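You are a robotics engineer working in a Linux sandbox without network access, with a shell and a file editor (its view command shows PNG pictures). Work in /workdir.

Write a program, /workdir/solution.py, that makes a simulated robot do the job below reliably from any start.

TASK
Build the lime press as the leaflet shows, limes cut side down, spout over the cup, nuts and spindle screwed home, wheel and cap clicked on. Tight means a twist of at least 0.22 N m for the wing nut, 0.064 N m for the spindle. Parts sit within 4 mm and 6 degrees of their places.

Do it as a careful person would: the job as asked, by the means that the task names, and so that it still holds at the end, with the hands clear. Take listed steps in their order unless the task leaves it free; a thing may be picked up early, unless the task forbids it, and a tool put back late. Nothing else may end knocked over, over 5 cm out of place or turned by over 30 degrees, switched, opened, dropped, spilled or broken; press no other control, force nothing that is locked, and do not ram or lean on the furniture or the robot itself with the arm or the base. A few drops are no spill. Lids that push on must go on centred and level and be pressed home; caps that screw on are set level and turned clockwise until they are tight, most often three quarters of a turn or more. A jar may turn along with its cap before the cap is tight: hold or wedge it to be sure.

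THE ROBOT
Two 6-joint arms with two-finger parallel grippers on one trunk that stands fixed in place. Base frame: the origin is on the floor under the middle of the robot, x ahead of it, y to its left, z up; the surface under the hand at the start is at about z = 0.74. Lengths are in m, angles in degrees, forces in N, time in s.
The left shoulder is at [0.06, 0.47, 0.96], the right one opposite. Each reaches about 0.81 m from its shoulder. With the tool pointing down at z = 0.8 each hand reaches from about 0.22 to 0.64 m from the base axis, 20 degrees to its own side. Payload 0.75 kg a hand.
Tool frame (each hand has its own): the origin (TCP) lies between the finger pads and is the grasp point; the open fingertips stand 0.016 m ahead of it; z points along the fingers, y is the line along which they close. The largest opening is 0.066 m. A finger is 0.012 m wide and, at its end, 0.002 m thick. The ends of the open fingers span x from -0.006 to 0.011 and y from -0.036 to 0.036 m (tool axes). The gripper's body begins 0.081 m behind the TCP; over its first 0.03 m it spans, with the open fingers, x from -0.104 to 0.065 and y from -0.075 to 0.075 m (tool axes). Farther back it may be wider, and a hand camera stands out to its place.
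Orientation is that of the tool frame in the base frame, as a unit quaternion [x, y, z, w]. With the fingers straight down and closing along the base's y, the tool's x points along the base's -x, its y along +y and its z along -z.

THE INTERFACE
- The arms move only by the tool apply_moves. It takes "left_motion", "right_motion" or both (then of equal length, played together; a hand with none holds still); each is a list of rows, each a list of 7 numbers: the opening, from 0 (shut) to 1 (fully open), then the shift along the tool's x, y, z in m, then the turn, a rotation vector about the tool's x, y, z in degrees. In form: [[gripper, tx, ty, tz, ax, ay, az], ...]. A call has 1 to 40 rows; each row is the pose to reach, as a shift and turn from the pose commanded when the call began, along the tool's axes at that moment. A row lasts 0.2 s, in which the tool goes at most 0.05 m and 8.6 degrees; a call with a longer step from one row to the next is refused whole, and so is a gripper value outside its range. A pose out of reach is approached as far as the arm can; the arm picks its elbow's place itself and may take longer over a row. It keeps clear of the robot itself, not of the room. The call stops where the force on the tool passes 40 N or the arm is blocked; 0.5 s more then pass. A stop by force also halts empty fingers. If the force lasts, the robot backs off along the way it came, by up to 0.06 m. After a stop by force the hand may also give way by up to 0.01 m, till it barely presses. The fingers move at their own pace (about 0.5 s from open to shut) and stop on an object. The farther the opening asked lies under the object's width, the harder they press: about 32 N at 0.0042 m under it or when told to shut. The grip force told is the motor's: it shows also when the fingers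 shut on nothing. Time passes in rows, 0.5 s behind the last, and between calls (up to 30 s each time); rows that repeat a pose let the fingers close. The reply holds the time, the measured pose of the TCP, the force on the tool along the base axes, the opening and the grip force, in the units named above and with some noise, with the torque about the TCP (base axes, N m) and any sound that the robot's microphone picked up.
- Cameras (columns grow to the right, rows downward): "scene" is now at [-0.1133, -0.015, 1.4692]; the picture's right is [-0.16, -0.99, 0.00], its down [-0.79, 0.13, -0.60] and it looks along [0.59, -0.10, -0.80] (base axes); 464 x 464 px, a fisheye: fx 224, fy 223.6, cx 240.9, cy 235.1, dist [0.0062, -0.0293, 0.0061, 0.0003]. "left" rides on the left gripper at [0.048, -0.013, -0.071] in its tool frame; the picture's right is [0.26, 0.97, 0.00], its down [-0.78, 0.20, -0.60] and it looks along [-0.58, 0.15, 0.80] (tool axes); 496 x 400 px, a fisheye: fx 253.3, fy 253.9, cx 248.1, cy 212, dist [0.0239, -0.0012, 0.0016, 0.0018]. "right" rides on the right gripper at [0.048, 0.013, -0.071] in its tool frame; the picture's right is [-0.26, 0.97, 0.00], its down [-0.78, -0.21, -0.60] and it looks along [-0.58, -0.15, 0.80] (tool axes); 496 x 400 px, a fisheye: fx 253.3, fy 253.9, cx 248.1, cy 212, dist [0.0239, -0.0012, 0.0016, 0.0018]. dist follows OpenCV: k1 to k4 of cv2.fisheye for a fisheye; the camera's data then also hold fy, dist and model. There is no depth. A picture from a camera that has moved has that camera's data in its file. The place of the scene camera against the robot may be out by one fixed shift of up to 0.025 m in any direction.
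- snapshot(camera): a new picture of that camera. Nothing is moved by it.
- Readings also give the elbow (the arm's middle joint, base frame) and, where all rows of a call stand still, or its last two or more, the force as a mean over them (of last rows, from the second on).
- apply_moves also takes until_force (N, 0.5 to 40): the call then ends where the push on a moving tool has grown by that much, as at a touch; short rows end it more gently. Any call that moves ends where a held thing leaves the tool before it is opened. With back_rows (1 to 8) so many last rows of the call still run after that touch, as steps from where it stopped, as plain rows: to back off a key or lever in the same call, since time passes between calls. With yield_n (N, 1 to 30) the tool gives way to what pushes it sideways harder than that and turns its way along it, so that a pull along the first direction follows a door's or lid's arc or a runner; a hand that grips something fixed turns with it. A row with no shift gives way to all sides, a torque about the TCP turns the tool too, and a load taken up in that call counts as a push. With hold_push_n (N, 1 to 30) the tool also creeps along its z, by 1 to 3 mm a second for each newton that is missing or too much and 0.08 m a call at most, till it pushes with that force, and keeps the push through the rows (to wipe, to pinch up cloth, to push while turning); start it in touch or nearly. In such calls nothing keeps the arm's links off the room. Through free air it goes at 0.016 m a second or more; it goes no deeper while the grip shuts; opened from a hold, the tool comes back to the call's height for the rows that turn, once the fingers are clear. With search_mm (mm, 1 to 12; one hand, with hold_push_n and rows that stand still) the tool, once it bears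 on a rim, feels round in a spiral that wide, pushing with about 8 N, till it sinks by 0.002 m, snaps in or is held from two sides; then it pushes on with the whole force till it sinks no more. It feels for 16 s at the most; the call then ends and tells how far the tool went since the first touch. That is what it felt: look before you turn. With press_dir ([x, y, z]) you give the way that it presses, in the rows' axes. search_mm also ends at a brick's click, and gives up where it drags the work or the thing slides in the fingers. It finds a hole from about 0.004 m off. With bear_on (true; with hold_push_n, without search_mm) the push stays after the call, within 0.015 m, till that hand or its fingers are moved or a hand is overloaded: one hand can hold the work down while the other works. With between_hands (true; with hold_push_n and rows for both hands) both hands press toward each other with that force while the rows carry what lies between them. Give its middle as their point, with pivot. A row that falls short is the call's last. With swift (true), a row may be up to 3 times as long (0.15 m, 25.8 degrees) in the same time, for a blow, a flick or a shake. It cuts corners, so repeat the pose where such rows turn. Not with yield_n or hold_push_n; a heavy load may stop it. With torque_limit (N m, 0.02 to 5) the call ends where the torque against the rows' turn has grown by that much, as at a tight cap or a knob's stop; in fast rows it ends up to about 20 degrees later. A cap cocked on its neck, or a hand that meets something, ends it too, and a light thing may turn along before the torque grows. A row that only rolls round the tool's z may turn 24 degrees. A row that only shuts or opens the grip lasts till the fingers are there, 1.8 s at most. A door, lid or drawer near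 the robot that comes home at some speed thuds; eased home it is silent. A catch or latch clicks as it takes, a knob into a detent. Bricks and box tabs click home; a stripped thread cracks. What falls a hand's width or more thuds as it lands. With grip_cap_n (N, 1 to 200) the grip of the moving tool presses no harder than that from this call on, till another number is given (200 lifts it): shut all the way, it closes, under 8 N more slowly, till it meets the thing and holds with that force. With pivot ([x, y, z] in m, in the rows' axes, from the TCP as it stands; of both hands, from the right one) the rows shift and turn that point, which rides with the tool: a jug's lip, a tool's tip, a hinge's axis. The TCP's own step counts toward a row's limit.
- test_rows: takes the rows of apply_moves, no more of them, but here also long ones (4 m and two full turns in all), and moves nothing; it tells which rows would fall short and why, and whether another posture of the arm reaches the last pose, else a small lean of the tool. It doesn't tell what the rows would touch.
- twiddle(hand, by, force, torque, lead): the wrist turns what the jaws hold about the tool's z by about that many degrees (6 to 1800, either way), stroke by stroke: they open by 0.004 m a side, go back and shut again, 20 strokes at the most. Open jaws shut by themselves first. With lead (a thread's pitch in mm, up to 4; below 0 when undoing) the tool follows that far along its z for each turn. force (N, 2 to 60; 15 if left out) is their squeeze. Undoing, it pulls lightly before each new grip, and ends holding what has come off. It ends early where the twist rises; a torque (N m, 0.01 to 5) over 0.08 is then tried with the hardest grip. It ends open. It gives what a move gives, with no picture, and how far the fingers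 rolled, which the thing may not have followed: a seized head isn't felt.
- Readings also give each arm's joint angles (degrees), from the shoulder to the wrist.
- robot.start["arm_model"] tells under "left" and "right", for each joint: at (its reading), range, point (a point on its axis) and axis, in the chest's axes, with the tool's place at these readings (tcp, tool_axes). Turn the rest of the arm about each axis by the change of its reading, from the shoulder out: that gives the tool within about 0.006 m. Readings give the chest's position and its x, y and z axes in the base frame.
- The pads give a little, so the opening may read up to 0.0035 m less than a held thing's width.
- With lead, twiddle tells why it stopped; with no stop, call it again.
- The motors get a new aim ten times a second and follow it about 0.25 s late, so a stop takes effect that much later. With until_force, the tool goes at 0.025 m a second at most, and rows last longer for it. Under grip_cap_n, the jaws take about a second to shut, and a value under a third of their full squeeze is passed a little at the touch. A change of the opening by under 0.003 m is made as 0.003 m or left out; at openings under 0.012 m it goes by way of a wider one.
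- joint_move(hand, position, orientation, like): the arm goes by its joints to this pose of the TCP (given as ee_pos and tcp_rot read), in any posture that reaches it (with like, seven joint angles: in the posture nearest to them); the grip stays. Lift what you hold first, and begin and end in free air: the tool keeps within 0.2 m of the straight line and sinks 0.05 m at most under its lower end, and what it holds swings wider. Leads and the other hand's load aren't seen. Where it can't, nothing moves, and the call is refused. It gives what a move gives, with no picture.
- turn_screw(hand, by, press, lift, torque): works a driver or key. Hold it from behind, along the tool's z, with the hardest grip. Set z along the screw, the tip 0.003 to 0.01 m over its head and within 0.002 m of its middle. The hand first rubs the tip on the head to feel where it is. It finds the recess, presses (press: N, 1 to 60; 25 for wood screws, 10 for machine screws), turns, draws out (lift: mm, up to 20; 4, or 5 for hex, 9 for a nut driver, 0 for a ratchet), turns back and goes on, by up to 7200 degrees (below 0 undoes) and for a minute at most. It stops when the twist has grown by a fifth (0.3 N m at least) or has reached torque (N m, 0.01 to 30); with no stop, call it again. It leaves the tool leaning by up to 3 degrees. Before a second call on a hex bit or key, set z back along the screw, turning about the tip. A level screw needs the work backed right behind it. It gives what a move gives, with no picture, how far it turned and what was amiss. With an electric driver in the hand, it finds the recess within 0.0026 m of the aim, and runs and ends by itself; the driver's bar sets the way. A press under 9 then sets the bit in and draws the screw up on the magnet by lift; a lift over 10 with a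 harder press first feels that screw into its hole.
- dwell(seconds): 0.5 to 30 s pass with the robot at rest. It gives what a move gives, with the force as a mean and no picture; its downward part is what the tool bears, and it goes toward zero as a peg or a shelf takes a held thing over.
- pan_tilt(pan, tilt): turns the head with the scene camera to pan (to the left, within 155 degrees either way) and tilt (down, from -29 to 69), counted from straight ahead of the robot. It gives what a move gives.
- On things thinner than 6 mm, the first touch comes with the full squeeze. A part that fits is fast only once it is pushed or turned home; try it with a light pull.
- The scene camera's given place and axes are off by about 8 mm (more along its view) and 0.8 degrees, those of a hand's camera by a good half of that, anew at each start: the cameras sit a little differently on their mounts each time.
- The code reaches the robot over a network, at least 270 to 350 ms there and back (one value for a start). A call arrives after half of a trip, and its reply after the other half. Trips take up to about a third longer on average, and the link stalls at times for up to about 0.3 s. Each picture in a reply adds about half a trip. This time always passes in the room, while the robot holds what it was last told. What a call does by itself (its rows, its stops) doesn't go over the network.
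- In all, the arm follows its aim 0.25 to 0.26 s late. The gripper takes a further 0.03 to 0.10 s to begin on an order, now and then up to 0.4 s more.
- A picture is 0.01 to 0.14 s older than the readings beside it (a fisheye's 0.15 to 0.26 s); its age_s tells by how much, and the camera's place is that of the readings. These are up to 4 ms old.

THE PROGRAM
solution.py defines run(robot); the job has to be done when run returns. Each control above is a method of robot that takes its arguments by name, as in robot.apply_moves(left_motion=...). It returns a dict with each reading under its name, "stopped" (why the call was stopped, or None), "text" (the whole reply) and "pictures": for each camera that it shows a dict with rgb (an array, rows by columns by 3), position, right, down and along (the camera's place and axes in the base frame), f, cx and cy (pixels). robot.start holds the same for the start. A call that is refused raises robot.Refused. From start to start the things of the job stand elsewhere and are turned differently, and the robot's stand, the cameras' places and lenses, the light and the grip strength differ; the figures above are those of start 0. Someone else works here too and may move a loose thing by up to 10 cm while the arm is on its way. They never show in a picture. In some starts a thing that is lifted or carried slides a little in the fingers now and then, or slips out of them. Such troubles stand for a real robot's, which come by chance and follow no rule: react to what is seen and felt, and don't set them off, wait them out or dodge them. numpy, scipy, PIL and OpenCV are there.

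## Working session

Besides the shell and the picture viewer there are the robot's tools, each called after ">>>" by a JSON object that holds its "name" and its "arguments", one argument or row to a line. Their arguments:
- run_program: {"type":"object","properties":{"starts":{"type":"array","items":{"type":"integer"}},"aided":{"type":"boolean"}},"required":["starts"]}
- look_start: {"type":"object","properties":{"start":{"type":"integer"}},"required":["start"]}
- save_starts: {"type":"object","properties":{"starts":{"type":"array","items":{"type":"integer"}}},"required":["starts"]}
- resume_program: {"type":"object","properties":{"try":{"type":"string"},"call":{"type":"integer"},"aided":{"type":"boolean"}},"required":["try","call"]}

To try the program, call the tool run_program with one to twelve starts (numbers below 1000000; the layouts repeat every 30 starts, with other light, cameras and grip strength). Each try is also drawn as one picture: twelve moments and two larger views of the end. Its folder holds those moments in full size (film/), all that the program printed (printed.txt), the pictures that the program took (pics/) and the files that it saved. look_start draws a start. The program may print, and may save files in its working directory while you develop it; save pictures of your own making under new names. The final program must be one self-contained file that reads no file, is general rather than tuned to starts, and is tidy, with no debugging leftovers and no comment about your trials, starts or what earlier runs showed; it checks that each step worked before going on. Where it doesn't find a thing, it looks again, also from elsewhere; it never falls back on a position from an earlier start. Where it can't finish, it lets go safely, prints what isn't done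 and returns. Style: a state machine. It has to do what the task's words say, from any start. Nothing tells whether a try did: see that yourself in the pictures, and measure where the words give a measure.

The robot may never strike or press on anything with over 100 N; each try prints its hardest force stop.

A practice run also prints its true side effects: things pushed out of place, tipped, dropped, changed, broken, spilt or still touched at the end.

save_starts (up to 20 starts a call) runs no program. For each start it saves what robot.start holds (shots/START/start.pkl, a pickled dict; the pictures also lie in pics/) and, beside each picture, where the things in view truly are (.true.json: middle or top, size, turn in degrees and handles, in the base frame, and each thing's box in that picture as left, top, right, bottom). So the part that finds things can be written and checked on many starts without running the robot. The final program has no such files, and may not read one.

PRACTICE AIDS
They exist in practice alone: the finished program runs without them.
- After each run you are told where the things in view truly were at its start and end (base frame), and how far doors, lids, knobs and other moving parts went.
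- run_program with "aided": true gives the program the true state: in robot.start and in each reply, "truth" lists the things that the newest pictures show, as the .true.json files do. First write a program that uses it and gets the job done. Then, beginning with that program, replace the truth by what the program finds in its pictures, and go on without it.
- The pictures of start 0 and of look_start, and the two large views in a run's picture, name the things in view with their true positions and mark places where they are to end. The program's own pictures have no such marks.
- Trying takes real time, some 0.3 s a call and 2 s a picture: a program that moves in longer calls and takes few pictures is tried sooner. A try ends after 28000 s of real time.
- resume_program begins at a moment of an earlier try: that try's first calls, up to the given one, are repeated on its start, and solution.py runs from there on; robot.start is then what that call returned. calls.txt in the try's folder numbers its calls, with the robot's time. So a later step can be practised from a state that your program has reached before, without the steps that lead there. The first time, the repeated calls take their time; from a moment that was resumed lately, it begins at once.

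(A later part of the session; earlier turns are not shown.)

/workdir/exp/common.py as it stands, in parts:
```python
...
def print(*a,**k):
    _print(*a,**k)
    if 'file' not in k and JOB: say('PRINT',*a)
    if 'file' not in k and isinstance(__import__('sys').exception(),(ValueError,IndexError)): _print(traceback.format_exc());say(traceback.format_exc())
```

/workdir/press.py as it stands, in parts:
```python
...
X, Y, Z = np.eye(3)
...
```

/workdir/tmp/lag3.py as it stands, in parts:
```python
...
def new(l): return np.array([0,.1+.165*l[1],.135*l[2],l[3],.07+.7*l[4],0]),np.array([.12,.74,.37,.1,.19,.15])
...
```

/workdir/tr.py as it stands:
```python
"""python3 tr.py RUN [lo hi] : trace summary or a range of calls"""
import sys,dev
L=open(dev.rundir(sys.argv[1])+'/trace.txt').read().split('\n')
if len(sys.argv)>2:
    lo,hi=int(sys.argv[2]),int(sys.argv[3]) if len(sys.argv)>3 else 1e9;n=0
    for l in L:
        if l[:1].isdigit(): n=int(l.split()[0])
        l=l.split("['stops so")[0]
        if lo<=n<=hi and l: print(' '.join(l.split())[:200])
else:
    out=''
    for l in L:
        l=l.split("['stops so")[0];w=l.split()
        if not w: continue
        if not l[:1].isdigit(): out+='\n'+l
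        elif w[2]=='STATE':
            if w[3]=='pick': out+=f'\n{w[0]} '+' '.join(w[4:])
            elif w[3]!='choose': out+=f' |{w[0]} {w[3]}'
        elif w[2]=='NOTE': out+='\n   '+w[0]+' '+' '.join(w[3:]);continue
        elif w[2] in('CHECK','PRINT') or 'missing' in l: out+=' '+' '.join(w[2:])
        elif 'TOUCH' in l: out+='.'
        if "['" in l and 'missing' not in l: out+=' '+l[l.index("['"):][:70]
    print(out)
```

```bash
cd /workdir && cat dev.py | head -60; tail -5 runs/031_start47/printed.txt; sed -n '745,749p' runs/031_start47/calls.txt | cut -c1-300
```

```text
"""exploration helpers"""
import numpy as np, pickle, time
from scipy.spatial.transform import Rotation as Rot
np.set_printoptions(precision=4,suppress=True,linewidth=170)
SH={'left':np.array([0.06,0.47,0.96]),'right':np.array([0.06,-0.47,0.96])}
LO=np.radians([-175,-104,2,-175,-105,-175]);HI=np.radians([175,70,178,175,126,175])
def rz(a): c,s=np.cos(a),np.sin(a);return np.array([[c,-s,0],[s,c,0],[0,0,1.]])
def ry(a): c,s=np.cos(a),np.sin(a);return np.array([[c,0,s],[0,1.,0],[-s,0,c]])
def rx(a): c,s=np.cos(a),np.sin(a);return np.array([[1.,0,0],[0,c,-s],[0,s,c]])
def sgn(h): return np.array([-1,1,1,-1,1,-1.]) if h=='left' else np.ones(6)
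def chain(h,q):
    R=rz(q[0]);p=SH[h].copy();P=[p];A=[np.array([0,0,1.])]
    P.append(p);A.append(R[:,1]);R=R@ry(q[1])
    p=p+R@[0.05955,0,0.3];P.append(p);A.append(R[:,1]);R=R@ry(q[2])
    p=p+R@[0,0,0.3];P.append(p);A.append(R[:,2]);R=R@rz(q[3])
    P.append(p);A.append(R[:,1]);R=R@ry(q[4])
    P.append(p);A.append(R[:,2]);R=R@rz(q[5])
    return np.array(P),np.array(A),p+R@[0,0,0.1997],R
def fk(h,q): return chain(h,q)[2:]
def ik(h,p,R,near=None):
    w=p-R[:,2]*0.1997-SH[h];q0=np.arctan2(w[1],w[0]);r=np.hypot(w[0],w[1]);L=np.hypot(0.05955,0.3);b=np.arctan2(0.05955,0.3)
    c=(r*r+w[2]**2-L*L-0.09)/(2*L*0.3)
    if abs(c)>1: return None
    e=np.arccos(c);q1=np.arctan2(r,w[2])-np.arctan2(0.3*np.sin(e),L+0.3*np.cos(e))-b;q2=e+b
    M=(rz(q0)@ry(q1+q2)).T@R
    out=[]
    for s in (1,-1):
        q4=s*np.arccos(np.clip(M[2,2],-1,1));q3=np.arctan2(s*M[1,2],s*M[0,2]);q5=np.arctan2(s*M[2,1],-s*M[2,0])
        q=np.array([q0,q1,q2,q3,q4,q5])
        if (q>=LO).all() and (q<=HI).all(): out.append(q)
    if not out: return None
    ref=np.zeros(6) if near is None else near
    return min(out,key=lambda q:np.abs(q-ref)[3:].sum()+(0 if near is not None else 3*abs(q[3])))
def qread(h,r): return np.radians(np.delete(r[h+'_joint angles'],2))*sgn(h)
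def pread(h,r): return np.array(r[h+'_ee_pos']),Rot.from_quat(r[h+'_tcp_rot']).as_matrix()
DOWN=np.diag([-1.,1,-1])
def Rd(yaw=0,pitch=0,roll=0): return rz(np.radians(yaw))@ry(-np.radians(pitch))@rx(np.radians(roll))@DOWN
def rv(R): return Rot.from_matrix(R).as_rotvec(degrees=True)
class Log:
    def __init__(s,robot): s.r=robot;s.start=robot.start;s.Refused=robot.Refused;s.f=open('log.pkl','wb');s.n=0;s.put('start',{},robot.start)
    def put(s,name,kw,r):
        r=dict(r);r['pictures']={c:{k:v for k,v in p.items() if k!='rgb'} for c,p in r.get('pictures',{}).items()}
        pickle.dump((s.n,name,kw,r),s.f);s.f.flush()
    def __getattr__(s,name):
        def f(**kw):
            s.n+=1
            r=getattr(s.r,name)(**kw);s.put(name,kw,r);return r
        return f
def readlog(d):
    out=[];f=open(d+'/log.pkl','rb')
    while True:
        try: out.append(pickle.load(f))
        except EOFError: return out
class Arm:
    def __init__(s,robot,h):
        s.robot=robot;s.h=h;s.r=robot.start;s.p,s.R=pread(h,s.r);s.g=1.0
    def jm(s,p,R,like=None):
        kw={}
        q=ik(s.h,np.array(p),R)
        if q is not None: kw['like']=[float(x) for x in np.insert(np.degrees(q*sgn(s.h)),2,0)]
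pick: the spindle isn't where it should be
check: the wheel isn't where it should be
insert: the cap doesn't go in
the press is built; the wheel may not be quite home
clock 3276.7 calls 1416 cpu 207 real 3024
745 1867.1 s apply_moves
746 1869.5 s apply_moves
747 1874.2 s apply_moves
748 1876.0 s apply_moves
749 1878.5 s apply_moves
```

```bash
cd /workdir && cat > tmp/probes.py <<'E'
import re,glob,sys
for d in sorted(glob.glob('runs/0[23]*')):
    try: L=open(d+'/trace.txt').read().split('\n')
    except: continue
    if int(d[5:8])<int(sys.argv[1]): continue
    name=None;prev='';out=''
    for l in L:
        w=l.split()
        if len(w)>2 and w[2]=='STATE':
            if out: print(d[5:8],out)
            out='';name=w[5] if w[3]=='insert' else None
            if name: out=name
        elif name and 'TOUCH' in l:
            v=[np for np in re.findall(r'\[([^\]]*)\]',l)]
            e=v[1].split();F=v[3].split()
            out+=(' | ' if 'TOUCH' not in prev else ' > ')+f'{e[2]} F{F[2]}'
        prev=l
E
python3 tmp/probes.py 24
```

```text
024 lime | 0.5 F3.
024 lime | -0.5 F4.3
024 lime | -2.1 F6.4 | -2. F4.8 | -2.4 F5.7 | -1.8 F5.4 | -1.9 F4.8 | -1.7 F5.7 | -2. F5.7 | -0.8 F5.1 | -1.8 F5.4 | -1.2 F5.1 | -2. F4. | -0.8 F4.4
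024 lime | 0.2 F2.9
024 plate | 1.5 F1.5 > -1.8 F5.4
024 sleeve | -0.3 F2.2 > -0.7 F4.7
024 sleeve | 0.8 F1.6 > -0.6 F6.9
025 crossbar | -0.1 F-0.4 > -16.2 F21.8
025 crossbar | -4.9 F11.9 | 1.6 F-2.9 > -0.7 F1.
025 washer | -0.8 F3.5 > 0.4 F4.9
025 washer | 0.8 F1.8 > -0.7 F4.1
025 nut | -1.6 F2.8
025 nut | -1.8 F2.3
025 spindle
027 nut | -0.7 F4. > 0. F4.9 > -2.4 F12.6
027 spindle | 0.3 F2.9 > 1.2 F1.7 > 0.5 F2.6 > 0.4 F3.8 > 0.8 F1.2 > -0.8 F5.9 > -2.3 F11.3
029 wheel | -0.4 F2.9 > -0.3 F1.5 > 0.9 F1.5 > 0.6 F-4.2 > -0.3 F2.7 > -1.1 F3.9 > -0.8 F3.2 > -0. F2.8 > -1.3 F7.9 > -3.5 F11.2
029 cap | -2. F5.2 > -2. F0. > -3. F5.4 > -4.9 F11.9
030 cup | -0.8 F4.7
030 strainer | -0.8 F2.7 > -0.7 F2.
030 pan | -0.9 F2.2 > -1.9 F2.1
030 ring | 0. F1.8 > -0.8 F4.3
030 sieve | -0.2 F1.8 > -1.4 F1.2
030 lime | -1.1 F2.5 > -0.9 F3.6
030 lime | -0.2 F2.5 > -0.5 F2.3
030 lime | -0.1 F2.4 > -0.7 F2.4
031 cup | -0.5 F5.6
031 strainer | -0.8 F2.2 > -0.9 F7.
031 pan | -0.1 F3.1 > -0.8 F4.5
031 ring | 0.3 F1.8 > -0.9 F5.3
031 sieve | -0.1 F1.8 > -0.2 F1.6
031 lime | -1.9 F3.3 > -1.8 F2.5
031 lime | 0.2 F2.8 > -0. F2.4
031 lime | -0.1 F3.3 > 0.9 F1.6
031 plate | 0.2 F0.9 > -1.7 F2.8
031 sleeve | -1.4 F2.4 > -1.8 F2.2
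031 sleeve | 0.7 F0. > -1.4 F7.5
031 crossbar | 0.5 F0.7 | -0.7 F5.5
031 washer | -1.4 F2.6 > -2. F3.6
031 washer | -0.3 F2.9 > -0.4 F1.1
031 nut | -0.7 F2.8 > -0.5 F-0.8 > -2.8 F9.5
031 nut | 1.5 F2.7 > -2.5 F2.9 > -4.8 F8.6 > -7.3 F10.3
031 spindle | 0.7 F2.7 > 1.1 F1.3 > 1.1 F3.2 > 1.2 F2.1 > 1. F2.7 > 0.6 F6.2 > -1.2 F10.8
031 wheel | -6.2 F7.6 | -1.9 F15.1 > -9.1 F20.7
031 wheel | -7.7 F6.3 | -0.9 F8.1 > -18.7 F28.7
031 wheel | 1.1 F5.5 > -3.4 F13.2
031 cap | -5.7 F20.1 | -6.9 F2. | -6. F15.9 | -6.2 F10.4 | -6.5 F10. | -6.7 F5.2 | -6.4 F15. | -6.3 F12.9 | -6.4 F14. | -6.4 F8.6 | -6.4 F12.5 | -6.2 F14.
031 cap | -7.6 F3.2 | -7.8 F7.4 | -7.8 F6.4 | -7.6 F6.2 | -7.7 F7.9 | -7.9 F8.1 | 0.4 F3.8 > 0. F8.9
```

```bash
cd /workdir && cat lagdata.py; ls -t *.py tmp/*.py | head -12
```

```text
"""lag samples of a run: (n, side, motor, aim, previous motor, rows, force, opening)"""
import sys,glob,pickle,numpy as np,dev,press as P
from scipy.spatial.transform import Rotation as Rot
class R0: pass
def samples(run):
    d=dev.rundir(run);L=dev.readlog(d);s0=pickle.load(open('/workdir/shots/0/start.pkl','rb'));r=R0();r.start=s0
    A={h:P.Arm(r,h) for h in('left','right')};cmd={h:None for h in A};out=[];prev={}
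    for n,name,kw,rep in L:
        if 'clock' not in rep: continue
        for h,a in A.items():
            a.take_reading(rep)
            if name=='joint_move' and kw['hand']==h: cmd[h]=P.pose(np.array(kw['position']),Rot.from_quat(kw['orientation']).as_matrix())
            rows=kw.get(h+'_motion')
            if rows is not None and cmd[h] is not None:
                rows=np.array(rows);T=cmd[h]@P.pose(rows[:,1:4],Rot.from_rotvec(rows[:,4:],degrees=True).as_matrix());a0=a.solve(cmd[h]);cmd[h]=T[-1]
                if rep['stopped']: cmd[h]=a.tool_at(a.motor-a.lag(a.motor,np.zeros(6)));lost=True
                else: out.append(dict(n=n,h=h,m=a.motor.copy(),aims=np.vstack([a0,a.solve(T)]),m0=prev[h],F=a.force,M=np.array(rep[h+'_moment']),op=a.opening,clock=rep['clock'],load=P.weight_torques(a.shoulder,a.motor),J=P.jacobian(a.shoulder,a.motor)))
            prev[h]=a.motor.copy()
    return out
if __name__=='__main__':
    import matplotlib
tmp/probes.py
tmp/lag3.py
tmp/sp.py
off.py
tmp/lag2.py
tmp/lag1.py
lagdata.py
solution.py
press.py
mock.py
tmp/t1.py
dry.py
```

```bash
cd /workdir && cat src/60_plan.py
```

```text
# ---------------------------------------------------------------- keeping clear

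def skin(sections, spacing):
    """Points (m) on a solid given in mm by its cross-sections: z, least and most x, least and most y."""
    sections, points = np.array(sections, float), []
    for z in np.linspace(sections[0, 0], sections[-1, 0], int(np.ptp(sections[:, 0]) / spacing) + 2):
        x0, x1, y0, y1 = (np.interp(-z, -sections[:, 0], column) for column in sections[:, 1:].T)
        xs, ys = (np.linspace(low, high, int((high - low) / 9) + 2) for low, high in ((x0, x1), (y0, y1)))
        points += [(x, y, z) for x in xs for y in ys if z == sections[0, 0] or x in (x0, x1) or y in (y0, y1)]
    return np.array(points) * MM


FINGER = skin([(16, -1.3, 9, 0, 2.3), (-36, -21, 23, 5, 25), (-50, -26, 28, 6, 26), (-70, -23, 23, 6, 26)], 6)
GRIPPER = np.concatenate([skin(sections, 12) for sections in (
    [(-70, -26, 26, -80, 80), (-104, -26, 26, -80, 80)], [(-68, 30, 62, -27, 27), (-82, 30, 70, -27, 27)],
    [(-91, -95, -30, -27, 27), (-108, -109, -30, -27, 27), (-135, -111, -30, -27, 27)],
    [(-128, -38, 38, -38, 38), (-210, -38, 38, -38, 38)])])
MARGINS = np.array([0, 2, 4, 7, 11, 18])
TALLEST_LOOSE = 0.045
MAP_CORNER, MAP_SIZE = np.array([0, -0.85]), (960, 1800)


def hand_points(opening):
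    finger = FINGER + [0, opening / 2, 0]
    return np.concatenate([finger, finger * [1, -1, 1], GRIPPER])


def map_cells(points):
    return tuple(np.clip((points[..., k] - MAP_CORNER[k]) / MM + 0.5, 0, MAP_SIZE[k] - 1).astype(np.int32)
                 for k in range(2))


def height_map(things):
    """The height of the things over the table in cells of a millimetre, in steps of a tenth."""
    heights = np.zeros(MAP_SIZE, np.int16)
    for thing in things:
        points = np.concatenate([thing.points, carry(thing.frame, thing.kind.edge_points)])
        own, cells = np.zeros_like(heights), map_cells(points)
        np.maximum.at(own, cells, ((points[:, 2] - TABLE) / MM * 10).astype(np.int16))
        window = tuple(slice(max(cell.min() - 35, 0), cell.max() + 35) for cell in cells)
        kernel = np.ones((int(3 * thing.kind.spacing / MM) | 1,) * 2, np.uint8)
        heights[window] = np.maximum(heights[window], cv2.morphologyEx(own[window], cv2.MORPH_CLOSE, kernel))
    return heights


def widened(image, by):
    return cv2.dilate(image, cv2.getStructuringElement(cv2.MORPH_ELLIPSE, (2 * by + 1, 2 * by + 1)))


class Terrain:
    """What stands on the table and the robot's own trunk, as height maps widened by several margins."""

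    def __init__(self, things, arms):
        heights = height_map(things)
        heights[:175] = np.maximum(heights[:175], 1050)
        for arm in arms:
            cv2.circle(heights, tuple(int(cell) for cell in map_cells(arm.shoulder)[::-1]), 110, 2700, -1)
        self.maps = [heights]
        for step in np.diff(MARGINS):
            self.maps.append(widened(self.maps[-1], int(step)))

    def gaps(self, points, level=0):
        """How high points are over what lies under them."""
        return points[..., 2] - TABLE - self.maps[level][map_cells(points)] * (MM / 10)

    def room(self, arm, q, points):
        """The widest margin (mm) that points riding on the tool have in each posture, or -1."""
        elbow, wrist, _, tools = chain(arm.shoulder, q)
        along, across = np.array(list(itertools.product(np.linspace(0, 0.6, 8), (-0.025, 0, 0.025)))).T[..., None]
        sideways = unit(np.cross(elbow - wrist, Z))
        forearm = wrist[:, None] + along * (elbow - wrist)[:, None] + across * sideways[:, None] - 0.05 * Z
        room = np.full(len(q), -1)
        for first in range(0, len(q), 1000):
            left = np.arange(first, min(first + 1000, len(q)))
            left = left[self.gaps(forearm[left], -1).min(1) > 0]
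            placed = carry(tools[left].astype(np.float32), points).astype(np.float32)
            for level, margin in enumerate(MARGINS):
                clear = self.gaps(placed, level).min(1, initial=1) > -1.2 * MM
                left, placed = left[clear], placed[clear]
                room[left] = margin
        return room


def raised(arm, q, height):
    """The posture with the tool at a height, drawn toward the shoulder as far as the reach demands."""
    tool = arm.tool_at(q)
    tool[2, 3] = max(height, tool[2, 3])
    wrist = tool[:3, 3] - HAND * tool[:3, 2] - arm.shoulder
    most = np.sqrt(max(max(WRIST_REACH, length(chain(arm.shoulder, q)[1] - arm.shoulder)) ** 2 - wrist[2] ** 2, 0))
    tool[:2, 3] -= unit(wrist[:2]) * max(length(wrist[:2]) - most, 0)
    up = arm.solve(tool)
    up[5] = q[5] + wrap(up[5] - q[5])
    return np.clip(up, np.minimum(JOINT_LOW, q), np.maximum(JOINT_HIGH, q))


def joint_line(arm, start, end, step=0.028):
    """Postures between two, the first left out."""
    tools = arm.tool_at(np.linspace(start, end, 9))
    way = length(np.diff(tools[:, :3, 3], axis=0)).sum()
    swing = length(rotation_vector(np.swapaxes(tools[:-1, :3, :3], 1, 2) @ tools[1:, :3, :3])).sum()
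    return np.linspace(start, end, int(max(way / step, swing / (7 * DEG))) + 2)[1:]


def route(arm, start, goal, terrain, points):
    """Postures that take points riding on the tool up, over whatever is in the way, and down to a goal."""
    heights = [arm.tool_at(q)[2, 3] for q in (start, goal)]
    for level in max(heights) + np.array([0, 0.025, 0.05, 0.08, 0.11, 0.15, 0.19, 0.24, 0.3]):
        up, down = ([raised(arm, q, z) for z in np.linspace(low, level, int((level - low) / 0.025) + 2)]
                    for q, low in zip((start, goal), heights))
        if np.isnan([up[-1], down[-1]]).any():
            break
        across = joint_line(arm, up[-1], down[-1], 0.015)
        swept_points = carry(arm.tool_at(across), points)
        lowest = terrain.gaps(swept_points, -1).min()
        if len(across) > 5:
            lowest = min(lowest, swept_points[..., 2].min() - TABLE - TALLEST_LOOSE)
        if lowest > 14 * MM and terrain.room(arm, np.array([*up[3:], *across, *down[1:]]), points).min() >= 0:
            rise, fall = (leg[1:] if level > low + 2 * MM else [] for leg, low in zip((up, down), heights))
            return np.array([*rise, *rise[-1:], *joint_line(arm, up[-1], down[-1]), *fall[::-1], goal])
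    raise Failed(f"the {arm.side} arm has no free way")


# ---------------------------------------------------------------- planning transfers

FINGER_GAP, TIGHT_GAP, RELEASE_GAP = 7 * MM, 3.5 * MM, 2 * MM


def opening_for(grasp, gap=FINGER_GAP):
    return min(grasp.width + 2 * gap, FULL_OPENING)


def posture_cost(arm, tools, rise):
    """How awkward it is for an arm to come down by a height onto tool poses."""
    q, above_q = arm.solve(tools), arm.solve(shifted(tools, rise * Z))
    margin = np.minimum(joint_margin(q), joint_margin(above_q)) / DEG
    lean = angle_between(tools[..., :3, 2], -Z) / DEG
    cost = (np.maximum(20 - margin, 0) / 10) ** 2 + (lean / 40) ** 2 + (q[..., 3] / 1.5) ** 2 + (q[..., 5] / 4) ** 2
    return q, np.where(margin > 2, cost, np.inf)


def grasp_costs(arm, name, frames, terrain, gap=TIGHT_GAP, rise=0.04):
    """For each frame of a part and each grasp, the least cost over the part's symmetries, and that symmetry."""
    grasps = GRASPS[name]
    tools = frames[:, None, None] @ symmetries(name)[:, None] @ np.array([grasp.tool for grasp in grasps])
    costs = np.full(tools.shape[:3], np.inf)
    slant = np.abs(tools[..., 2, 1])
    usable = (tools[..., 2, 2] < -0.45) & (slant < np.where(np.arange(len(frames)) == 0, 0.75, 0.1)[:, None, None])
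    for index, grasp in enumerate(grasps):
        chosen = usable[:, :, index]
        q, cost = posture_cost(arm, tools[:, :, index][chosen], rise)
        able = np.isfinite(cost)
        room = terrain.room(arm, q[able], hand_points(opening_for(grasp, gap)))
        cost[able] += np.where(room < 0, np.inf, 16 / (room + 2.0))
        costs[:, :, index][chosen] = cost + grasp.cost + (slant[:, :, index][chosen] / 0.3) ** 2
    return costs.min(1), costs.argmin(1)


def staging_frames(thing, arms, taken, area):
    """Ways to put a thing down for a while: where both arms reach, near the building arm, and near the thing."""
    kind, taken = thing.kind, taken.copy()
    (x0, x1), (y0, y1) = map_cells(area)
    taken[:x0] = taken[x1:] = taken[:, :y0] = taken[:, y1:] = True
    free = cv2.distanceTransform((~taken).astype(np.uint8), cv2.DIST_L2, 3) * MM
    spots = np.array(list(itertools.product(*[np.arange(low, high, 0.02) for low, high in area.T])))
    shapes = []
    for rest in kind.rests[thing.name == "spindle":]:
        sweep = 2 * np.pi / (len(symmetries(thing.name)) if rest[2, 2] > 0.99 else 1)
        shapes += [kind.resting(turn(Z, yaw) @ rest, np.zeros(2))
                   for yaw in np.arange(0, sweep - DEG, min(sweep / 12, 30 * DEG) if sweep > 1 else 1)]
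    shapes, shifts = np.array(shapes), np.column_stack([spots, np.zeros(len(spots))])
    outlines = carry(shapes, kind.points[::len(kind.points) // 120 + 1])
    spare = np.array([free[map_cells(outline + shifts[:, None])].min(1) for outline in outlines])
    roomiest = np.where(spare.max(0) > 0.013, np.minimum(spare.max(0), 0.04), -np.inf)
    reach = np.array([length(spots - arm.shoulder[:2]) for arm in arms])
    away, chosen = length(spots - thing.middle[:2]), set()
    for rank, count in ((reach.max(0), 7), (np.abs(reach[0] - 0.42) + 0.3 * away, 4),
                        (away + np.maximum(reach.min(0) - 0.5, 0), 3)):
        rank = rank - 1.5 * roomiest
        for _ in range(count):
            chosen.add(index := rank.argmin())
            rank[length(spots - spots[index]) < 0.03] += 1
    frames = [shifted(shape, shifts[index]) for index in chosen for shape in shapes[spare[:, index] > 0.013]]
    return np.array(frames).reshape(-1, 4, 4)


@dataclass
class Transfer:
    """One arm takes a thing by a grasp and puts it down; the turns pick among the thing's symmetries."""
    arm: Arm
    thing: Thing
    seat: Seat = None
    grasp: Grasp = None
    start_turn: np.ndarray = field(default_factory=pose)
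    end_turn: np.ndarray = field(default_factory=pose)
    goal: np.ndarray = None


def plan_transfer(thing, seat, base, arms, terrain, staging, mishaps, at_once=True):
    """The first of the cheapest transfers that bring a thing to its seat, by way of staging frames if need be."""
    name, grasps, turns = thing.name, GRASPS[thing.name], symmetries(thing.name)
    frames = np.concatenate([thing.frame[None], staging])
    seating = np.array([grasp.seating for grasp in grasps])
    goal = seat.on(base)
    last, last_turn = grasp_costs(arms[0], name, shifted(goal, Z * seat.release * MM)[None], terrain, RELEASE_GAP,
                                  (25 + seat.entry - seat.release) * MM)
    last = last[0] + seating if at_once else seating
    costs, best_turns = zip(*[grasp_costs(arm, name, frames, terrain) for arm in arms])
    for arm, cost in zip(arms, costs):
        cost += [3 * mishaps[arm, grasp] for grasp in grasps]
    direct = costs[0] + last
    remaining = direct.min(1)
    moves = np.array([(cost[:, None] + cost).min(-1) for cost in costs]) + 5
    moves += 2 * length(frames[:, None, :3, 3] - frames[:, :3, 3])
    moves[:, :, 0] = np.inf
    for _ in range(2):
        remaining = np.minimum(remaining, (moves + remaining).min((0, 2)))
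    first = moves[:, 0] + remaining
    if at_once and direct[0].min() <= first.min() and np.isfinite(direct[0].min()):
        g = direct[0].argmin()
        return Transfer(arms[0], thing, seat, grasps[g], turns[best_turns[0][0, g]], turns[last_turn[0, g]])
    if not np.isfinite(first.min()):
        raise Lost(thing, "can't be brought to its place as it seems to lie")
    a, f = np.unravel_index(first.argmin(), first.shape)
    g = (costs[a][0] + costs[a][f]).argmin()
    start_turn, goal = turns[best_turns[a][0, g]], frames[f] @ turns[best_turns[a][f, g]]
    return Transfer(arms[a], thing, None, grasps[g], start_turn, goal=goal)


def plan_put_down(transfer, terrain, frames):
    """The transfer that sets a thing, held as it is, on the handiest of some frames."""
    arm, name = transfer.arm, transfer.thing.name
    costs, turns = (table[:, GRASPS[name].index(transfer.grasp)] for table in grasp_costs(arm, name, frames, terrain))
    best = (costs + 10 * length(frames[:, :3, 3] - arm.tool[:3, 3])).argmin()
    if not np.isfinite(costs[best]):
        raise Failed(f"there is no place to put the {name} down")
    return replace(transfer, seat=None, goal=frames[best] @ symmetries(name)[turns[best]])


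# ---------------------------------------------------------------- planning where the base stands

ROD_HOLD = 168


def base_awkwardness(frames, arm):
    """How far the building arm is from easy reach of a base; infinite where it can't work on it."""
    spots = carry(frames, np.array([(0, 0, 0), (0, -POST_SPAN, 0), (0, POST_SPAN, 0), (CUP_AHEAD, 0, 0)]) * MM)
    reach = length(spots[..., :2] - arm.shoulder[:2])
    spare = np.minimum(np.array([0.515, 0.53, 0.53, 0.57]) - reach, reach - 0.27).min(-1)
    return np.where(spare > 0, (np.maximum(0.05 - spare, 0) / 0.02) ** 2, np.inf)


def slide(start, end, count=12):
    """Frames of the base on its way over the table."""
    share = np.linspace(0, 1, count)
    swing = wrap(bearing(end[:3, 0]) - bearing(start[:3, 0]))
    return pose(start[:3, 3] + share[:, None] * (end - start)[:3, 3], turn(Z, share * swing) @ start[:3, :3])


def swept(frames, points):
    """Which points the base's plate passes over on its way, with a margin that grows along it."""
    corners = np.array(rounded(BASE_OUTLINE, 25))[::3] * MM
    normals = unit(np.roll(corners, -1, 0) - corners)[:, ::-1] * [1, -1]
    inside = np.zeros(len(points), bool)
    for back, margin in zip(inverse(frames), np.linspace(4 * MM, 18 * MM, len(frames))):
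        inside |= (carry(back, points)[:, :2] @ normals.T - (corners * normals).sum(1)).max(1) < margin
    return inside


def swept_cells(frames):
    cells = np.argwhere(np.ones((MAP_SIZE[0] // 4, MAP_SIZE[1] // 4))) * 4 * MM + MAP_CORNER + 2 * MM
    inside = swept(frames, np.column_stack([cells, np.full(len(cells), TABLE)]))
    return np.kron(inside.reshape(MAP_SIZE[0] // 4, -1), np.ones((4, 4), bool))


def rod_holds(frames, arms, terrain):
    """The cost, and for each arm the tool's pose in the base's frame, of the best two-handed hold along a way."""
    options = []
    for arm in arms:
        holds = np.array([pose((0, y * MM, 0)) @ grasp.tool for y in POSTS
                          for grasp in pinches((0, 0, ROD_HOLD), 7.6, 8, (35, 45, 55), yaws=range(0, 360, 15))])
        q, cost = posture_cost(arm, frames[::len(frames) // 4, None] @ holds, 0.045)
        cost = cost.max(0)
        for index in np.flatnonzero(np.isfinite(cost)):
            if terrain.room(arm, q[:, index], hand_points(0.03)).min() < MARGINS[-2]:
                cost[index] = np.inf
        options.append([(cost[index], holds[index]) for index in np.argsort(cost)[:12] if np.isfinite(cost[index])])
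    hand = hand_points(0.03)[::6]
    for (a, first), (b, second) in sorted(itertools.product(*options), key=lambda pair: pair[0][0] + pair[1][0]):
        if length(carry(first, hand)[:, None] - carry(second, hand)).min() > 0.035:
            return a + b, (first, second)
    return np.inf, None


def plan_drag(base, things, arms, area):
    """Frames that take the base to where the left arm can build on it, with the least to clear out of the way."""
    grid = np.array(list(itertools.product(np.arange(0.28, 0.6, 0.015), np.arange(0, 0.4, 0.015),
                                           np.arange(-90, 91, 10) * DEG)))
    ends = pose(np.column_stack([grid[:, :2], np.full(len(grid), base.frame[2, 3])]),
                turn(Z, grid[:, 2]) @ base.frame[:3, :3])
    rods = carry(ends, np.array([(0, y, 0) for y in POSTS]) * MM)
    stretch = np.maximum(length(rods[..., :2] - arms[1].shoulder[:2]).min(1) - 0.67, 0)
    crowding = np.maximum(0.115 - rods[..., 1].min(1), 0)
    cost = (base_awkwardness(ends, arms[0]) + (stretch / 0.025) ** 2 + (crowding / 0.025) ** 2
            + 12 * length(grid[:, :2] - base.frame[:2, 3]) + 1.5 * grid[:, 2] ** 2)
    cost[carry(ends, base.kind.corners[::9])[..., 0].min(1) < area[0, 0] - 0.005] = np.inf
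    others = [thing for thing in things if thing is not base]
    outlines = [thing.points[::len(thing.points) // 150 + 1] for thing in others]
    owners = np.repeat(np.arange(len(others)), [len(outline) for outline in outlines])
    tolls = np.array([np.inf if thing.name in FIXTURES else 2 for thing in others])
    tried = [index for index in np.argsort(cost)[:500] if np.isfinite(cost[index])]
    for index in tried:
        cost[index] += tolls[np.unique(owners[swept(slide(base.frame, ends[index]), np.concatenate(outlines))])].sum()
    terrain = Terrain([thing for thing in others if thing.name in FIXTURES], arms)
    for index in sorted(tried, key=lambda index: cost[index])[:40]:
        frames = slide(base.frame, ends[index])
        if np.isfinite(cost[index]) and rod_holds(frames, arms, terrain)[0] < 9:
            return frames
    raise Failed("there is no way to bring the base within reach")
```

```bash
cd /workdir && cat tmp/lag3.py | head -50
```

```text
import sys;sys.path.insert(0,'/workdir')
import numpy as np,pickle,itertools
np.set_printoptions(precision=2,suppress=True,linewidth=200);D=np.pi/180
def old(l): return np.array([0,.35+.105*l[1],.12*l[2],.05,.12,0]),np.array([.15,.55+.02*l[1],.45,.2,.25,.15])
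def new(l): return np.array([0,.1+.165*l[1],.135*l[2],l[3],.07+.7*l[4],0]),np.array([.12,.74,.37,.1,.19,.15])
data=[]
for run in('020','030','031'):
    S,Fr=pickle.load(open(f'/workdir/tmp/lag{run}.pkl','rb'))
    for h in('left','right'):
        seq=[]
        for s in S:
            if s['h']!=h or s['n'] not in Fr or s['F'][2]>8 or run=='031' and s['n']>(700 if h=='left' else 515): continue
            d=np.diff(s['aims'],axis=0)
            if np.abs(d[-1]).max()>1e-7: continue
            sg=np.array([np.sign(c[np.abs(c)>1e-7][-1]) if (np.abs(c)>1e-7).any() else 0 for c in d.T])
            ok=((s['m']-s['m0'])*sg>.12*D)|(len(d)>12)
            seq.append((s['load'],sg,(s['m']-s['aims'][-1])/D,ok,s['J'],len(d)))
        data.append(seq)
for name,model in(('old',old),('new',new)):
  for a,b in((0,0),(.1,.02),(.15,.05),(.2,.1),(.3,.05),(.3,.15),(.4,.1)):
    E=[];X=[]
    for seq in data:
        L=np.zeros((2,6))
        for l,sg,lag,ok,J,n in seq:
            bi,w=model(l);miss=(lag-(bi+L[0]-sg*(w+L[1])))*ok
            if n<12: E.append(np.where(ok,miss,np.nan));X.append(J[:3]@miss*D*1e3)
            m=np.clip(miss,-.6,.6);L+=[a*m,-b*m*sg]
    print(name,a,b,np.sqrt(np.nanmean(np.array(E)**2,0))[:5],np.sqrt(np.mean(np.array(X)**2,0)))
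```

```bash
cd /workdir && cat > tmp/lag4.py <<'E'
exec(open('/workdir/tmp/lag3.py').read().split('for name,model')[0])
for nmax in(5,):
  for a1,a2,b in((0,0,0),(.15,.15,0),(.3,.3,0),(.1,.4,0),(0,.4,0),(0,.25,.25),(.1,.2,.2),(.1,.3,.3)):
    E=[];X=[]
    for seq in data:
        L=np.zeros((2,6))
        for l,sg,lag,ok,J,n in seq:
            if n>12: L*=.5
            bi,w=new(l);miss=(lag-(bi+L[0]-sg*(w+L[1])))*ok
            if n<=nmax: E.append(np.where(ok,miss,np.nan));X.append(J[:3]@miss*D*1e3)
            m=np.clip(miss,-.6,.6);L+=[(a1 if n>nmax else a2)*m,-(b if n<=nmax else 0)*m*sg]
    print(a1,a2,b,len(E),np.sqrt(np.nanmean(np.array(E)**2,0))[:5],np.sqrt(np.mean(np.array(X)**2,0)),np.median(np.abs(X),0))
E
python3 tmp/lag4.py
```

```text
0 0 0 151 [0.11 0.15 0.21 0.2  0.21] [0.73 0.73 1.02] [0.44 0.35 0.67]
0.15 0.15 0 151 [0.1  0.15 0.22 0.18 0.21] [0.73 0.7  0.93] [0.43 0.31 0.52]
0.3 0.3 0 151 [0.1  0.15 0.23 0.18 0.21] [0.73 0.7  0.91] [0.42 0.28 0.53]
0.1 0.4 0 151 [0.1  0.15 0.21 0.19 0.22] [0.72 0.71 0.97] [0.42 0.3  0.49]
0 0.4 0 151 [0.11 0.16 0.21 0.2  0.22] [0.75 0.74 1.04] [0.43 0.34 0.62]
0 0.25 0.25 151 [0.11 0.15 0.21 0.2  0.22] [0.77 0.77 1.02] [0.38 0.35 0.65]
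0.1 0.2 0.2 151 [0.1  0.14 0.21 0.19 0.21] [0.75 0.74 0.95] [0.41 0.31 0.54]
0.1 0.3 0.3 151 [0.1  0.15 0.22 0.19 0.22] [0.77 0.75 0.96] [0.4  0.34 0.57]
```

```bash
cd /workdir && python3 tr.py 031 905 972 | cut -c1-150
```

```text
905 2295s/1876 l 3 [462.1 192.5 985.1] err [ 1.1 -2.8 3.5] [1. 0.2 0.6] F [0.8 0. 3.4] op26.8
906 2296s/1878 l 3 [462.1 192.5 985.1] err [ 0.2 -3.8 -0.2] [1.2 0.1 0.9] F [ 4.8 -3. -3.5] op26.8
907 2298s/1879 l 2 [462.1 192.5 985.1] err [-2.7 -2.9 -1.1] [ 1. -0.7 1.2] F [ 7.8 -4.8 -0.6] op26.8
908 2300s/1881 l 3 [462.1 192.5 985.1] err [ 1.7 -2.7 2.8] [0.8 0.3 1.2] F [-0.9 0.5 0.9] op26.8
909 2302s/1883 l 3 TOUCH [462.2 192.5 976.6] err [-1.8 -1.1 0.7] [ 0.3 -0.2 1.6] F [0.3 0.7 2.7] op26.8
910 2303s/1887 l 3 TOUCH [462.9 190.5 974.6] err [-1.1 -0.2 1.1] [ 0.7 -0.2 1.2] F [-3.5 3.2 1.3] op26.8
911 2305s/1890 l 3 TOUCH [462.9 190.5 972.1] err [-1.5 -0.3 1.1] [ 0.6 -0.2 1.3] F [1.9 0.8 3.2] op26.8
912 2307s/1893 l 3 TOUCH [462.9 190.5 969.6] err [-1.1 -0.4 1.2] [ 0.6 -0.2 1.2] F [-0.6 1.2 2.1] op26.8
913 2308s/1897 l 3 TOUCH [462.9 190.5 967.1] err [-0.9 -0.3 1. ] [ 0.5 -0.2 1.3] F [ 0.6 -0.7 2.7] op26.8
914 2310s/1900 l 3 TOUCH [462.9 190.5 964.6] err [-0.4 1.7 0.6] [ 0.4 -0.1 0.9] F [-1.6 3.5 6.2] op27.0
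915 2312s/1904 l 3 TOUCH [462.9 190.5 962.1] err [-2. 1.9 -1.2] [ 0.4 -0.3 0.8] F [-3.5 4.2 10.8] op27.0
915 2312s/1904 STATE screw left spindle seat w28 lean40
915 2312s/1904 STATE regrip left spindle seat w28 lean40
916 2313s/1906 l open 42.0 -> 42.0 sq0 moved [ 0.3 -3.3 1.6]
917 2316s/1907 l 5 [ 463.2 188.4 1007.7] err [-10.7 -1.4 -6.3] [ 0.5 -1.5 1.3] F [ 1. -0.3 -5. ] op42.0
918 2322s/1910 l 20 [ 448.1 210.4 1033.4] err [-0.9 -1.6 -1.6] [ 0.8 -1.8 0.8] F [11.2 -7.7 3.7] op65.9
919 2322s/1911 fit spindle [919] 0.45 [1.7 3.9 0.3] [-0. -0. 0.] 0.1s
920 2325s/1913 l 4 [ 466.3 191.7 1018.4] err [ 0. -1.8 -1.3] [ 0.7 -1.1 0.7] F [11.9 -7.5 3.5] op42.0
921 2325s/1914 fit spindle [919, 921] 0.48 [-0.3 0.1 0.2] [ 0.2 -0.9 0. ] 0.1s
922 2327s/1915 l 2 [ 466.2 191.7 1013.8] err [-1. -1.2 -0.9] [ 0.2 -0.7 0.3] F [11.5 -8.8 3.5] op42.0
923 2330s/1916 l 10 [466.2 191.7 974.8] err [-0.5 -1.4 1.7] [-0. -0.5 0.5] F [ 1.1 -0.7 2.3] op42.0
924 2332s/1917 l 1 [466.2 191.7 974.8] err [-0.1 -0.6 0.6] [-0.1 -0.5 0.5] F [10.9 -6.7 0.1] op42.0
925 2333s/1918 l 2 TOUCH [466.2 191.7 970.8] err [ 0.1 -1.1 -1.4] [ 0.4 -0.3 0.2] F [ 9.2 -6.6 1.6] op42.0
926 2335s/1920 l open 0.0 -> 26.8 sq33 moved [-0. 0.9 0. ]
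926 2335s/1920 STATE screw left spindle seat w28 lean0
927 2340s/1929 roll 226@14 q6 -85->140 z230.1 Mz0.02 Fz-0.3 op26.8
928 2344s/1933 roll -280@23 q6 140->-139 z230.8 Mz-0.01 Fz-1.4 op41.6
929 2344s/1934 fit base [929] 0.32 [-0.5 1.1 -0.2] [0. 0. 0.2] 0.1s
929 2344s/1934 fit spindle [929] 0.34 [-0.6 -1. -0.9] [-1.4 -0.2 0. ] 0.0s
930 2346s/1935 l 2 [464.6 191.7 969.7] err [ 3.5 -1.7 -9. ] [1.3 1.1 0.7] F [-3.2 2.5 -4.5] op41.6
931 2348s/1939 roll 285@14 q6 -145->-111 z239.2 Mz-0.02 Fz-1.6 op0.0 stopped in row 5 (left hand): the held thing left the tool; the comman
932 2352s/1946 roll 28@2 q6 -111->-83 z239.3 Mz0.07 Fz2.6 op0.0
933 2357s/1953 roll 223@14 q6 -83->140 z239.6 Mz-0.02 Fz-0.3 op0.0
933 2357s/1953 PRINT screw: the spindle isn't gripped
933 2357s/1953 STATE recover left spindle seat w28 lean0
934 2358s/1956 l open 7.0 -> 5.7 sq0 moved [-1.7 3.5 -1.1]
935 2360s/1958 l 4 [ 456.2 170.5 1015.9] err [1.1 0.7 1.6] [-0.2 -0.2 0.2] F [-9.3 6.8 -4.5] op6.1
935 2360s/1958 STATE choose
935 2360s/1960 STATE pick left spindle seat w28 lean30
936 2368s/1964 l 23 [ 434.8 148.9 1030.6] err [4.4 1.4 1.1] [ 0.9 0.4 -0.5] F [ 7.6 -5.9 1.8] op65.9
937 2368s/1965 fit spindle [937] 0.21 [-6.8 0.3 2.9] [-0.3 6.7 0. ] 0.1s
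938 2371s/1966 l 3 [ 457.4 169.6 1015.6] err [ 4.3 -0.2 3.9] [1. 0.9 0.3] F [ 0.7 -1.3 3.3] op42.0
939 2371s/1968 fit spindle [937, 939] 0.17 [ 0.4 -2.8 -0.7] [ 3.7 1.4 -2.7] 0.2s
939 2371s/1968 PRINT pick: the spindle isn't where it should be
939 2371s/1968 STATE recover left spindle seat w28 lean30
939 2371s/1968 STATE choose
939 2371s/1968 STATE search
940 2375s/1970 l 7 [ 431.2 209.1 1053.1] err [-2.6 0.9 -0.4] [ 0.1 -0.4 0.3] F [-7.5 4.1 -4.3] op65.9
942 2380s/1973 l 15 [ 441.2 176.6 1059.8] err [-0.7 -0.7 -0.3] [ 0. -0.3 0.3] F [-9.9 6.3 -6.1] op65.9
943 2380s/1974 STATE locate
943 2380s/1975 [('spindle', 0.0)] missing []
943 2380s/1975 STATE choose
943 2380s/1975 STATE regrip left spindle seat None
944 2384s/1977 l 5 [ 446. 212.2 1025.4] err [-0.9 -0. 3. ] [-0.3 -0.5 0.2] F [10.2 -6.5 2.7] op65.9
945 2384s/1978 fit spindle [945] 0.44 [ 2.1 0.9 -2.7] [ 0.6 -0.5 -0. ] 0.1s
946 2387s/1979 l 3 [ 467.9 192.1 1010.4] err [ 2.6 -0.5 -7.5] [0.8 0. 0.3] F [ 5. -2.8 4.4] op42.0
947 2387s/1980 fit spindle [945, 947] 0.47 [ 0.2 0.2 -1.6] [ 0.3 -0.3 0. ] 0.2s
948 2389s/1981 l 2 [ 466.4 192.1 1010.6] err [ 0.2 -0.5 4.1] [-0.3 -0.1 0.4] F [11.7 -8.2 3.4] op42.0
949 2392s/1983 l 9 [466.4 192.1 971.6] err [1.2 1.5 3.6] [-0.3 0.1 0. ] F [ 3.4 -1.7 3.3] op42.0
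950 2394s/1983 l 2 [466.4 192.1 971.6] err [ 0.1 -1.9 -1.3] [ 0.1 -0.2 0.4] F [-7.9 5.4 -3.3] op42.0
951 2395s/1984 l 1 [466.4 192.1 971.6] err [0.9 0.3 1.3] [-0.3 -0. -0.1] F [10.5 -7.7 1.3] op42.0
952 2397s/1985 l 2 TOUCH [466.4 192.1 967.6] err [1.2 0.6 0.9] [-0.2 0.1 0.3] F [10.2 -6.9 1.8] op42.0
953 2399s/1987 l open 0.0 -> 26.8 sq33 moved [-0. -0.3 -0. ]
953 2399s/1987 STATE screw left spindle seat w28 lean0
954 2403s/1996 roll 228@14 q6 -88->140 z224.8 Mz0.02 Fz0.8 op26.8
955 2407s/2000 roll -280@23 q6 140->-139 z225.4 Mz0.01 Fz1.1 op41.8
956 2407s/2001 fit base [956] 0.35 [-0.4 -0. 0.2] [-0. -0. 0.1] 0.2s
956 2407s/2001 fit spindle [956] 0.36 [-0.5 -0.8 -1.4] [-1.1 -0.1 -0. ] 0.1s
957 2410s/2002 l 2 [464.6 192. 967. ] err [ 1.9 -0.2 -1.1] [0.3 0.2 0.5] F [-7.3 4.9 -1.5] op41.8
958 2416s/2013 roll 284@14 q6 -144->139 z225.2 Mz0.04 Fz2.9 op26.8
959 2419s/2016 roll -280@23 q6 139->-140 z223.9 Mz0.00 Fz1.1 op41.6
960 2425s/2026 roll 280@14 q6 -140->139 z220.7 Mz0.01 Fz0.6 op26.8
961 2429s/2030 roll -280@23 q6 139->-140 z219.4 Mz-0.01 Fz-2.4 op41.6
962 2434s/2040 roll 280@14 q6 -140->139 z216.5 Mz0.06 Fz-0.2 op26.8
963 2438s/2043 roll -280@23 q6 139->-140 z216.7 Mz0.00 Fz-1.1 op41.8
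964 2438s/2044 fit base [964] 0.33 [ 0.3 0.6 -0. ] [-0. 0. 0.1] 0.1s
964 2438s/2044 fit spindle [964] 0.35 [-0.3 -0.4 -2.7] [ 0.2 -0.1 0. ] 0.0s
965 2441s/2045 l 2 [464.7 191.5 958.1] err [-1.3 1. 5.5] [-0.5 -0.7 0.1] F [ 3. -1.4 -1.8] op41.8
966 2447s/2055 roll 286@14 q6 -146->39 z211.0 Mz-0.14 Fz0.0 op26.8 stopped in row 17 (left hand): the torque grew by the amount asked; th
967 2448s/2059 roll 28@2 q6 39->41 z210.9 Mz0.00 Fz0.8 op26.8 stopped in row 5 (left hand): the torque grew by the amount asked; the
968 2450s/2061 l open 42.0 -> 41.8 sq0 moved [ 0.3 -0.1 -0.1]
969 2452s/2062 l 5 [465.3 191.2 991. ] err [-0.2 0.9 0.8] [ 0.1 0. -0. ] F [ 0.4 -0.7 -5.1] op41.8
969 2452s/2062 STATE check left spindle seat w28 lean0
970 2454s/2063 l open 66.0 -> 65.7 sq0 moved [ 0.2 0.1 -1. ]
972 2458s/2066 l 7 [436.8 185.5 996.2] err [ 1.5 -0.5 0.9] [-0. 0.4 -0.1] F [ 2.1 -1.6 2.8] op65.7
```

```bash
cd /workdir && python3 tr.py 031 | tail -8 | cut -c1-400; grep "HELD" runs/031_start47/trace.txt | awk '{print $1,$5,$7}' | tr '\n' ';'; cat off.py
```

```text
973 right wheel stage w56 lean0. |984 put_down.
991 left wheel seat w56 lean0. |1008 insert... |1029 click............ |1045 press...... |1061 check PRINT check: the wheel isn't where it should be |1069 recover |1069 search |1073 locate [('spindle', 0.0)] missing []
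1073 right wheel stage w56 lean30. |1083 put_down.
1090 left wheel seat w56 lean10. |1105 insert... |1124 click............ |1140 press......... |1156 check CHECK wheel [0.3 0.9 2.6] [-0.1 -0.4 0. ] False
1160 left wheel seat w56 lean10. |1169 insert.. |1181 click........ |1193 press......... |1208 check CHECK wheel [0.2 1. 2.5] [ 0. -0.7 0. ] True
1212 right cap stage w18 lean0. |1222 put_down.
1229 left cap seat w18 lean0. |1243 insert............ PRINT insert: the cap doesn't go in |1335 recover |1336 put_down.
1346 left cap seat w18 lean0. |1355 insert........ |1405 click... ['heard: snap'] |1411 check CHECK cap [-1.6 0.5 -0.4] [-0. -0.1 0. ] True |1415 finish |1416 report PRINT the press is built the wheel may not be quite home PRINT clock 3276.7 calls 1416 cpu 207 real 3024
161 cup 0.52;163 cup 0.54;183 strainer 0.43;185 strainer 0.44;210 pan 0.40;212 pan 0.42;233 ring 0.61;235 ring 0.57;256 sieve 0.60;258 sieve 0.56;286 lime 0.41;288 lime 0.39;310 lime 0.30;341 lime 0.34;343 lime 0.39;365 lime 0.32;383 lime 0.39;385 lime 0.42;406 plate 0.54;408 plate 0.51;436 sleeve 0.63;453 sleeve 0.52;455 sleeve 0.60;478 sleeve 0.59;498 sleeve 0.64;500 sleeve 0.56;529 crossbar 0.61;546 crossbar 0.61;548 crossbar 0.61;556 crossbar 0.61;575 washer 0.41;592 washer 0.49;594 washer 0.51;616 washer 0.41;633 washer 0.50;635 washer 0.53;660 nut 0.44;688 nut 0.24;706 nut 0.33;708 nut 0.32;765 nut 0.32;787 nut 0.45;789 nut 0.44;879 spindle 0.29;900 spindle 0.46;902 spindle 0.49;986 wheel 0.56;1010 wheel 0.50;1012 wheel 0.51;1021 wheel 0.50;1043 wheel 0.13;1085 wheel 0.46;1107 wheel 0.44;1109 wheel 0.43;1118 wheel 0.46;1138 wheel 0.16;1171 wheel 0.45;1173 wheel 0.43;1191 wheel 0.43;1224 cap 0.52;1245 cap 0.55;1247 cap 0.51;1256 cap 0.55;1265 cap 0.56;1274 cap 0.54;1280 cap 0.54;1289 cap 0.54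;1294 cap 0.51;1300 cap 0.55;1309 cap 0.54;1314 cap 0.53;1319 cap 0.55;1328 cap 0.54;1338 cap 0.53;1357 cap 0.47;1359 cap 0.49;1368 cap 0.51;1374 cap 0.51;1379 cap 0.51;1388 cap 0.50;1394 cap 0.51;1400 cap 0.49;"""offline replay helpers"""
import sys,pickle,glob,json,cv2,numpy as np
sys.path.insert(0,'/workdir')
import press as P
from dev import readlog,rundir,snaps
np.set_printoptions(precision=3,suppress=True,linewidth=170)
class Fake:
    def __init__(s,run):
        s.dir=rundir(run);s.log=readlog(s.dir);s.start=s.log[0][3]
        for c,p in s.start['pictures'].items(): p['rgb']=cv2.imread(f'{s.dir}/pics/000_{c}.png')[...,::-1]
def load(run,arms=None,lo=0,hi=1e9):
    f=None if arms else Fake(run)
    arms=arms or [P.Arm(f,'left'),P.Arm(f,'right')];views=[]
    for s in snaps(run):
        if not lo<=s['n']<=hi: continue
        pic=dict(s['c']);pic['rgb']=cv2.imread(s['file'])[...,::-1]
        if s['cam']=='scene': v=P.View(pic)
        else:
            a=arms[s['cam']=='right'];a.take_reading(s['r']);v=P.View(pic,a)
        v.n=s['n'];views.append(v)
    return arms,views
def truth(start):
    out=[]
    for t in json.load(open(f'/workdir/shots/{start%30}/pics/000_scene.true.json')) if 0 else []: pass
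    return out
import os
def calibrated(run,extra=None,hi=40):
    """arms and views of a survey run, calibration cached"""
    arms,views=load(run,hi=hi);f=f'/workdir/tmp/cal_{os.path.basename(rundir(run))}.pkl'
    if not os.path.exists(f):
        P.calibrate(arms,views);pickle.dump(([(a.offset,a.sag,a.mount) for a in arms],[v.frame for v in views]),open(f,'wb'))
    c,fr=pickle.load(open(f,'rb'))
    for a,(o,s,m) in zip(arms,c): a.offset,a.sag,a.mount=o,s,m
    for v,k in zip(views,fr): v.locate();v.frame=k
    return arms,views
def rect(v,o,ex,ey,w,h,s):
    """picture laid on the plane through o (centre), ex to the right, ey up; w,h in mm; s px/mm"""
    gx=(np.arange(int(w*s))+.5)/s-w/2;gy=h/2-(np.arange(int(h*s))+.5)/s
    pts=np.array(o)+(gx[None,:,None]*np.array(ex)+gy[:,None,None]*np.array(ey))*1e-3
    return cv2.remap(np.ascontiguousarray(v.rgb[...,::-1]),v.pixels(pts).astype(np.float32),None,cv2.INTER_CUBIC)
def tile(ims,cols,out='/workdir/tmp/a.png'):
    H=max(i.shape[0] for i in ims);W=max(i.shape[1] for i in ims)
    ims=[np.pad(i,((0,H-i.shape[0]+2),(0,W-i.shape[1]+2),(0,0))) for i in ims];cols=min(cols,len(ims))
    while len(ims)%cols: ims.append(ims[0]*0)
    cv2.imwrite(out,np.vstack([np.hstack(ims[i:i+cols]) for i in range(0,len(ims),cols)]))
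def label(im,t): cv2.putText(im,str(t),(4,16),0,0.5,(0,0,255),1,cv2.LINE_AA);return im
def things(start):
    seen={}
    for f in glob.glob(f'/workdir/shots/{start%30}/pics/*.true.json'):
        for t in json.load(open(f))['things']: seen[(t['name'],tuple(t['centre']))]=t
    return list(seen.values())
def tri(pairs):
    A=np.zeros((3,3));b=np.zeros(3)
    for v,uv in pairs:
        r=v.frame[:3,:3]@v.local_rays(np.array(uv,float));M=np.eye(3)-np.outer(r,r);A+=M;b+=M@v.eye
    return np.linalg.solve(A,b)
def overlay(v,items,c=None,w=None,size=420,blockers=()):
    """crop about c (w metres wide) with the edges of items=[(shape,frame)]"""
    im=np.ascontiguousarray(v.rgb[...,::-1])
    if c is None: u0=np.array([248,200.]);half=248
    else: u0=v.pixels(np.array(c));half=max(12,w/2*253/P.length(np.array(c)-v.eye))
    k=size/2/half;M=np.array([[-k,0,size/2+k*u0[0]],[0,-k,size/2+k*u0[1]]])
    out=cv2.warpAffine(im,M,(size,size),flags=cv2.INTER_CUBIC)
    for i,(sh,f) in enumerate(items):
        _,px,_=P.seen_edges(sh,f,v,list(blockers)+[P.Thing(next(n for n,k in P.KINDS.items() if k is it[0]),it[1]) for j,it in enumerate(items) if j!=i],400)
        for p in px@M[:,:2].T+M[:,2]: cv2.circle(out,tuple(np.round(p*16).astype(int).tolist()),14,(255,0,255),-1,cv2.LINE_AA,4)
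    return label(out,getattr(v,'n',''))
def survey_run(k):
    return os.path.basename([d for d in sorted(glob.glob(f'/workdir/runs/0*_start{k}')) if os.path.basename(d)[:3] in ('007','011','012','013')][0])
def ck(run,n):
    """job dict of a checkpoint"""
    import dev
    dev.CLASSES.update(Arm=P.Arm,Thing=P.Thing,Transfer=P.Transfer,Grasp=P.Grasp,View=P.View)
    class Un(pickle.Unpickler):
        def persistent_load(s,p): return None if p=='robot' else P.SEATS[p[1]] if p[0]=='seat' else P.GRASPS[p[1]][p[2]]
    return Un(open(f'{rundir(run)}/ck_{n}.pkl','rb')).load()[1]
```

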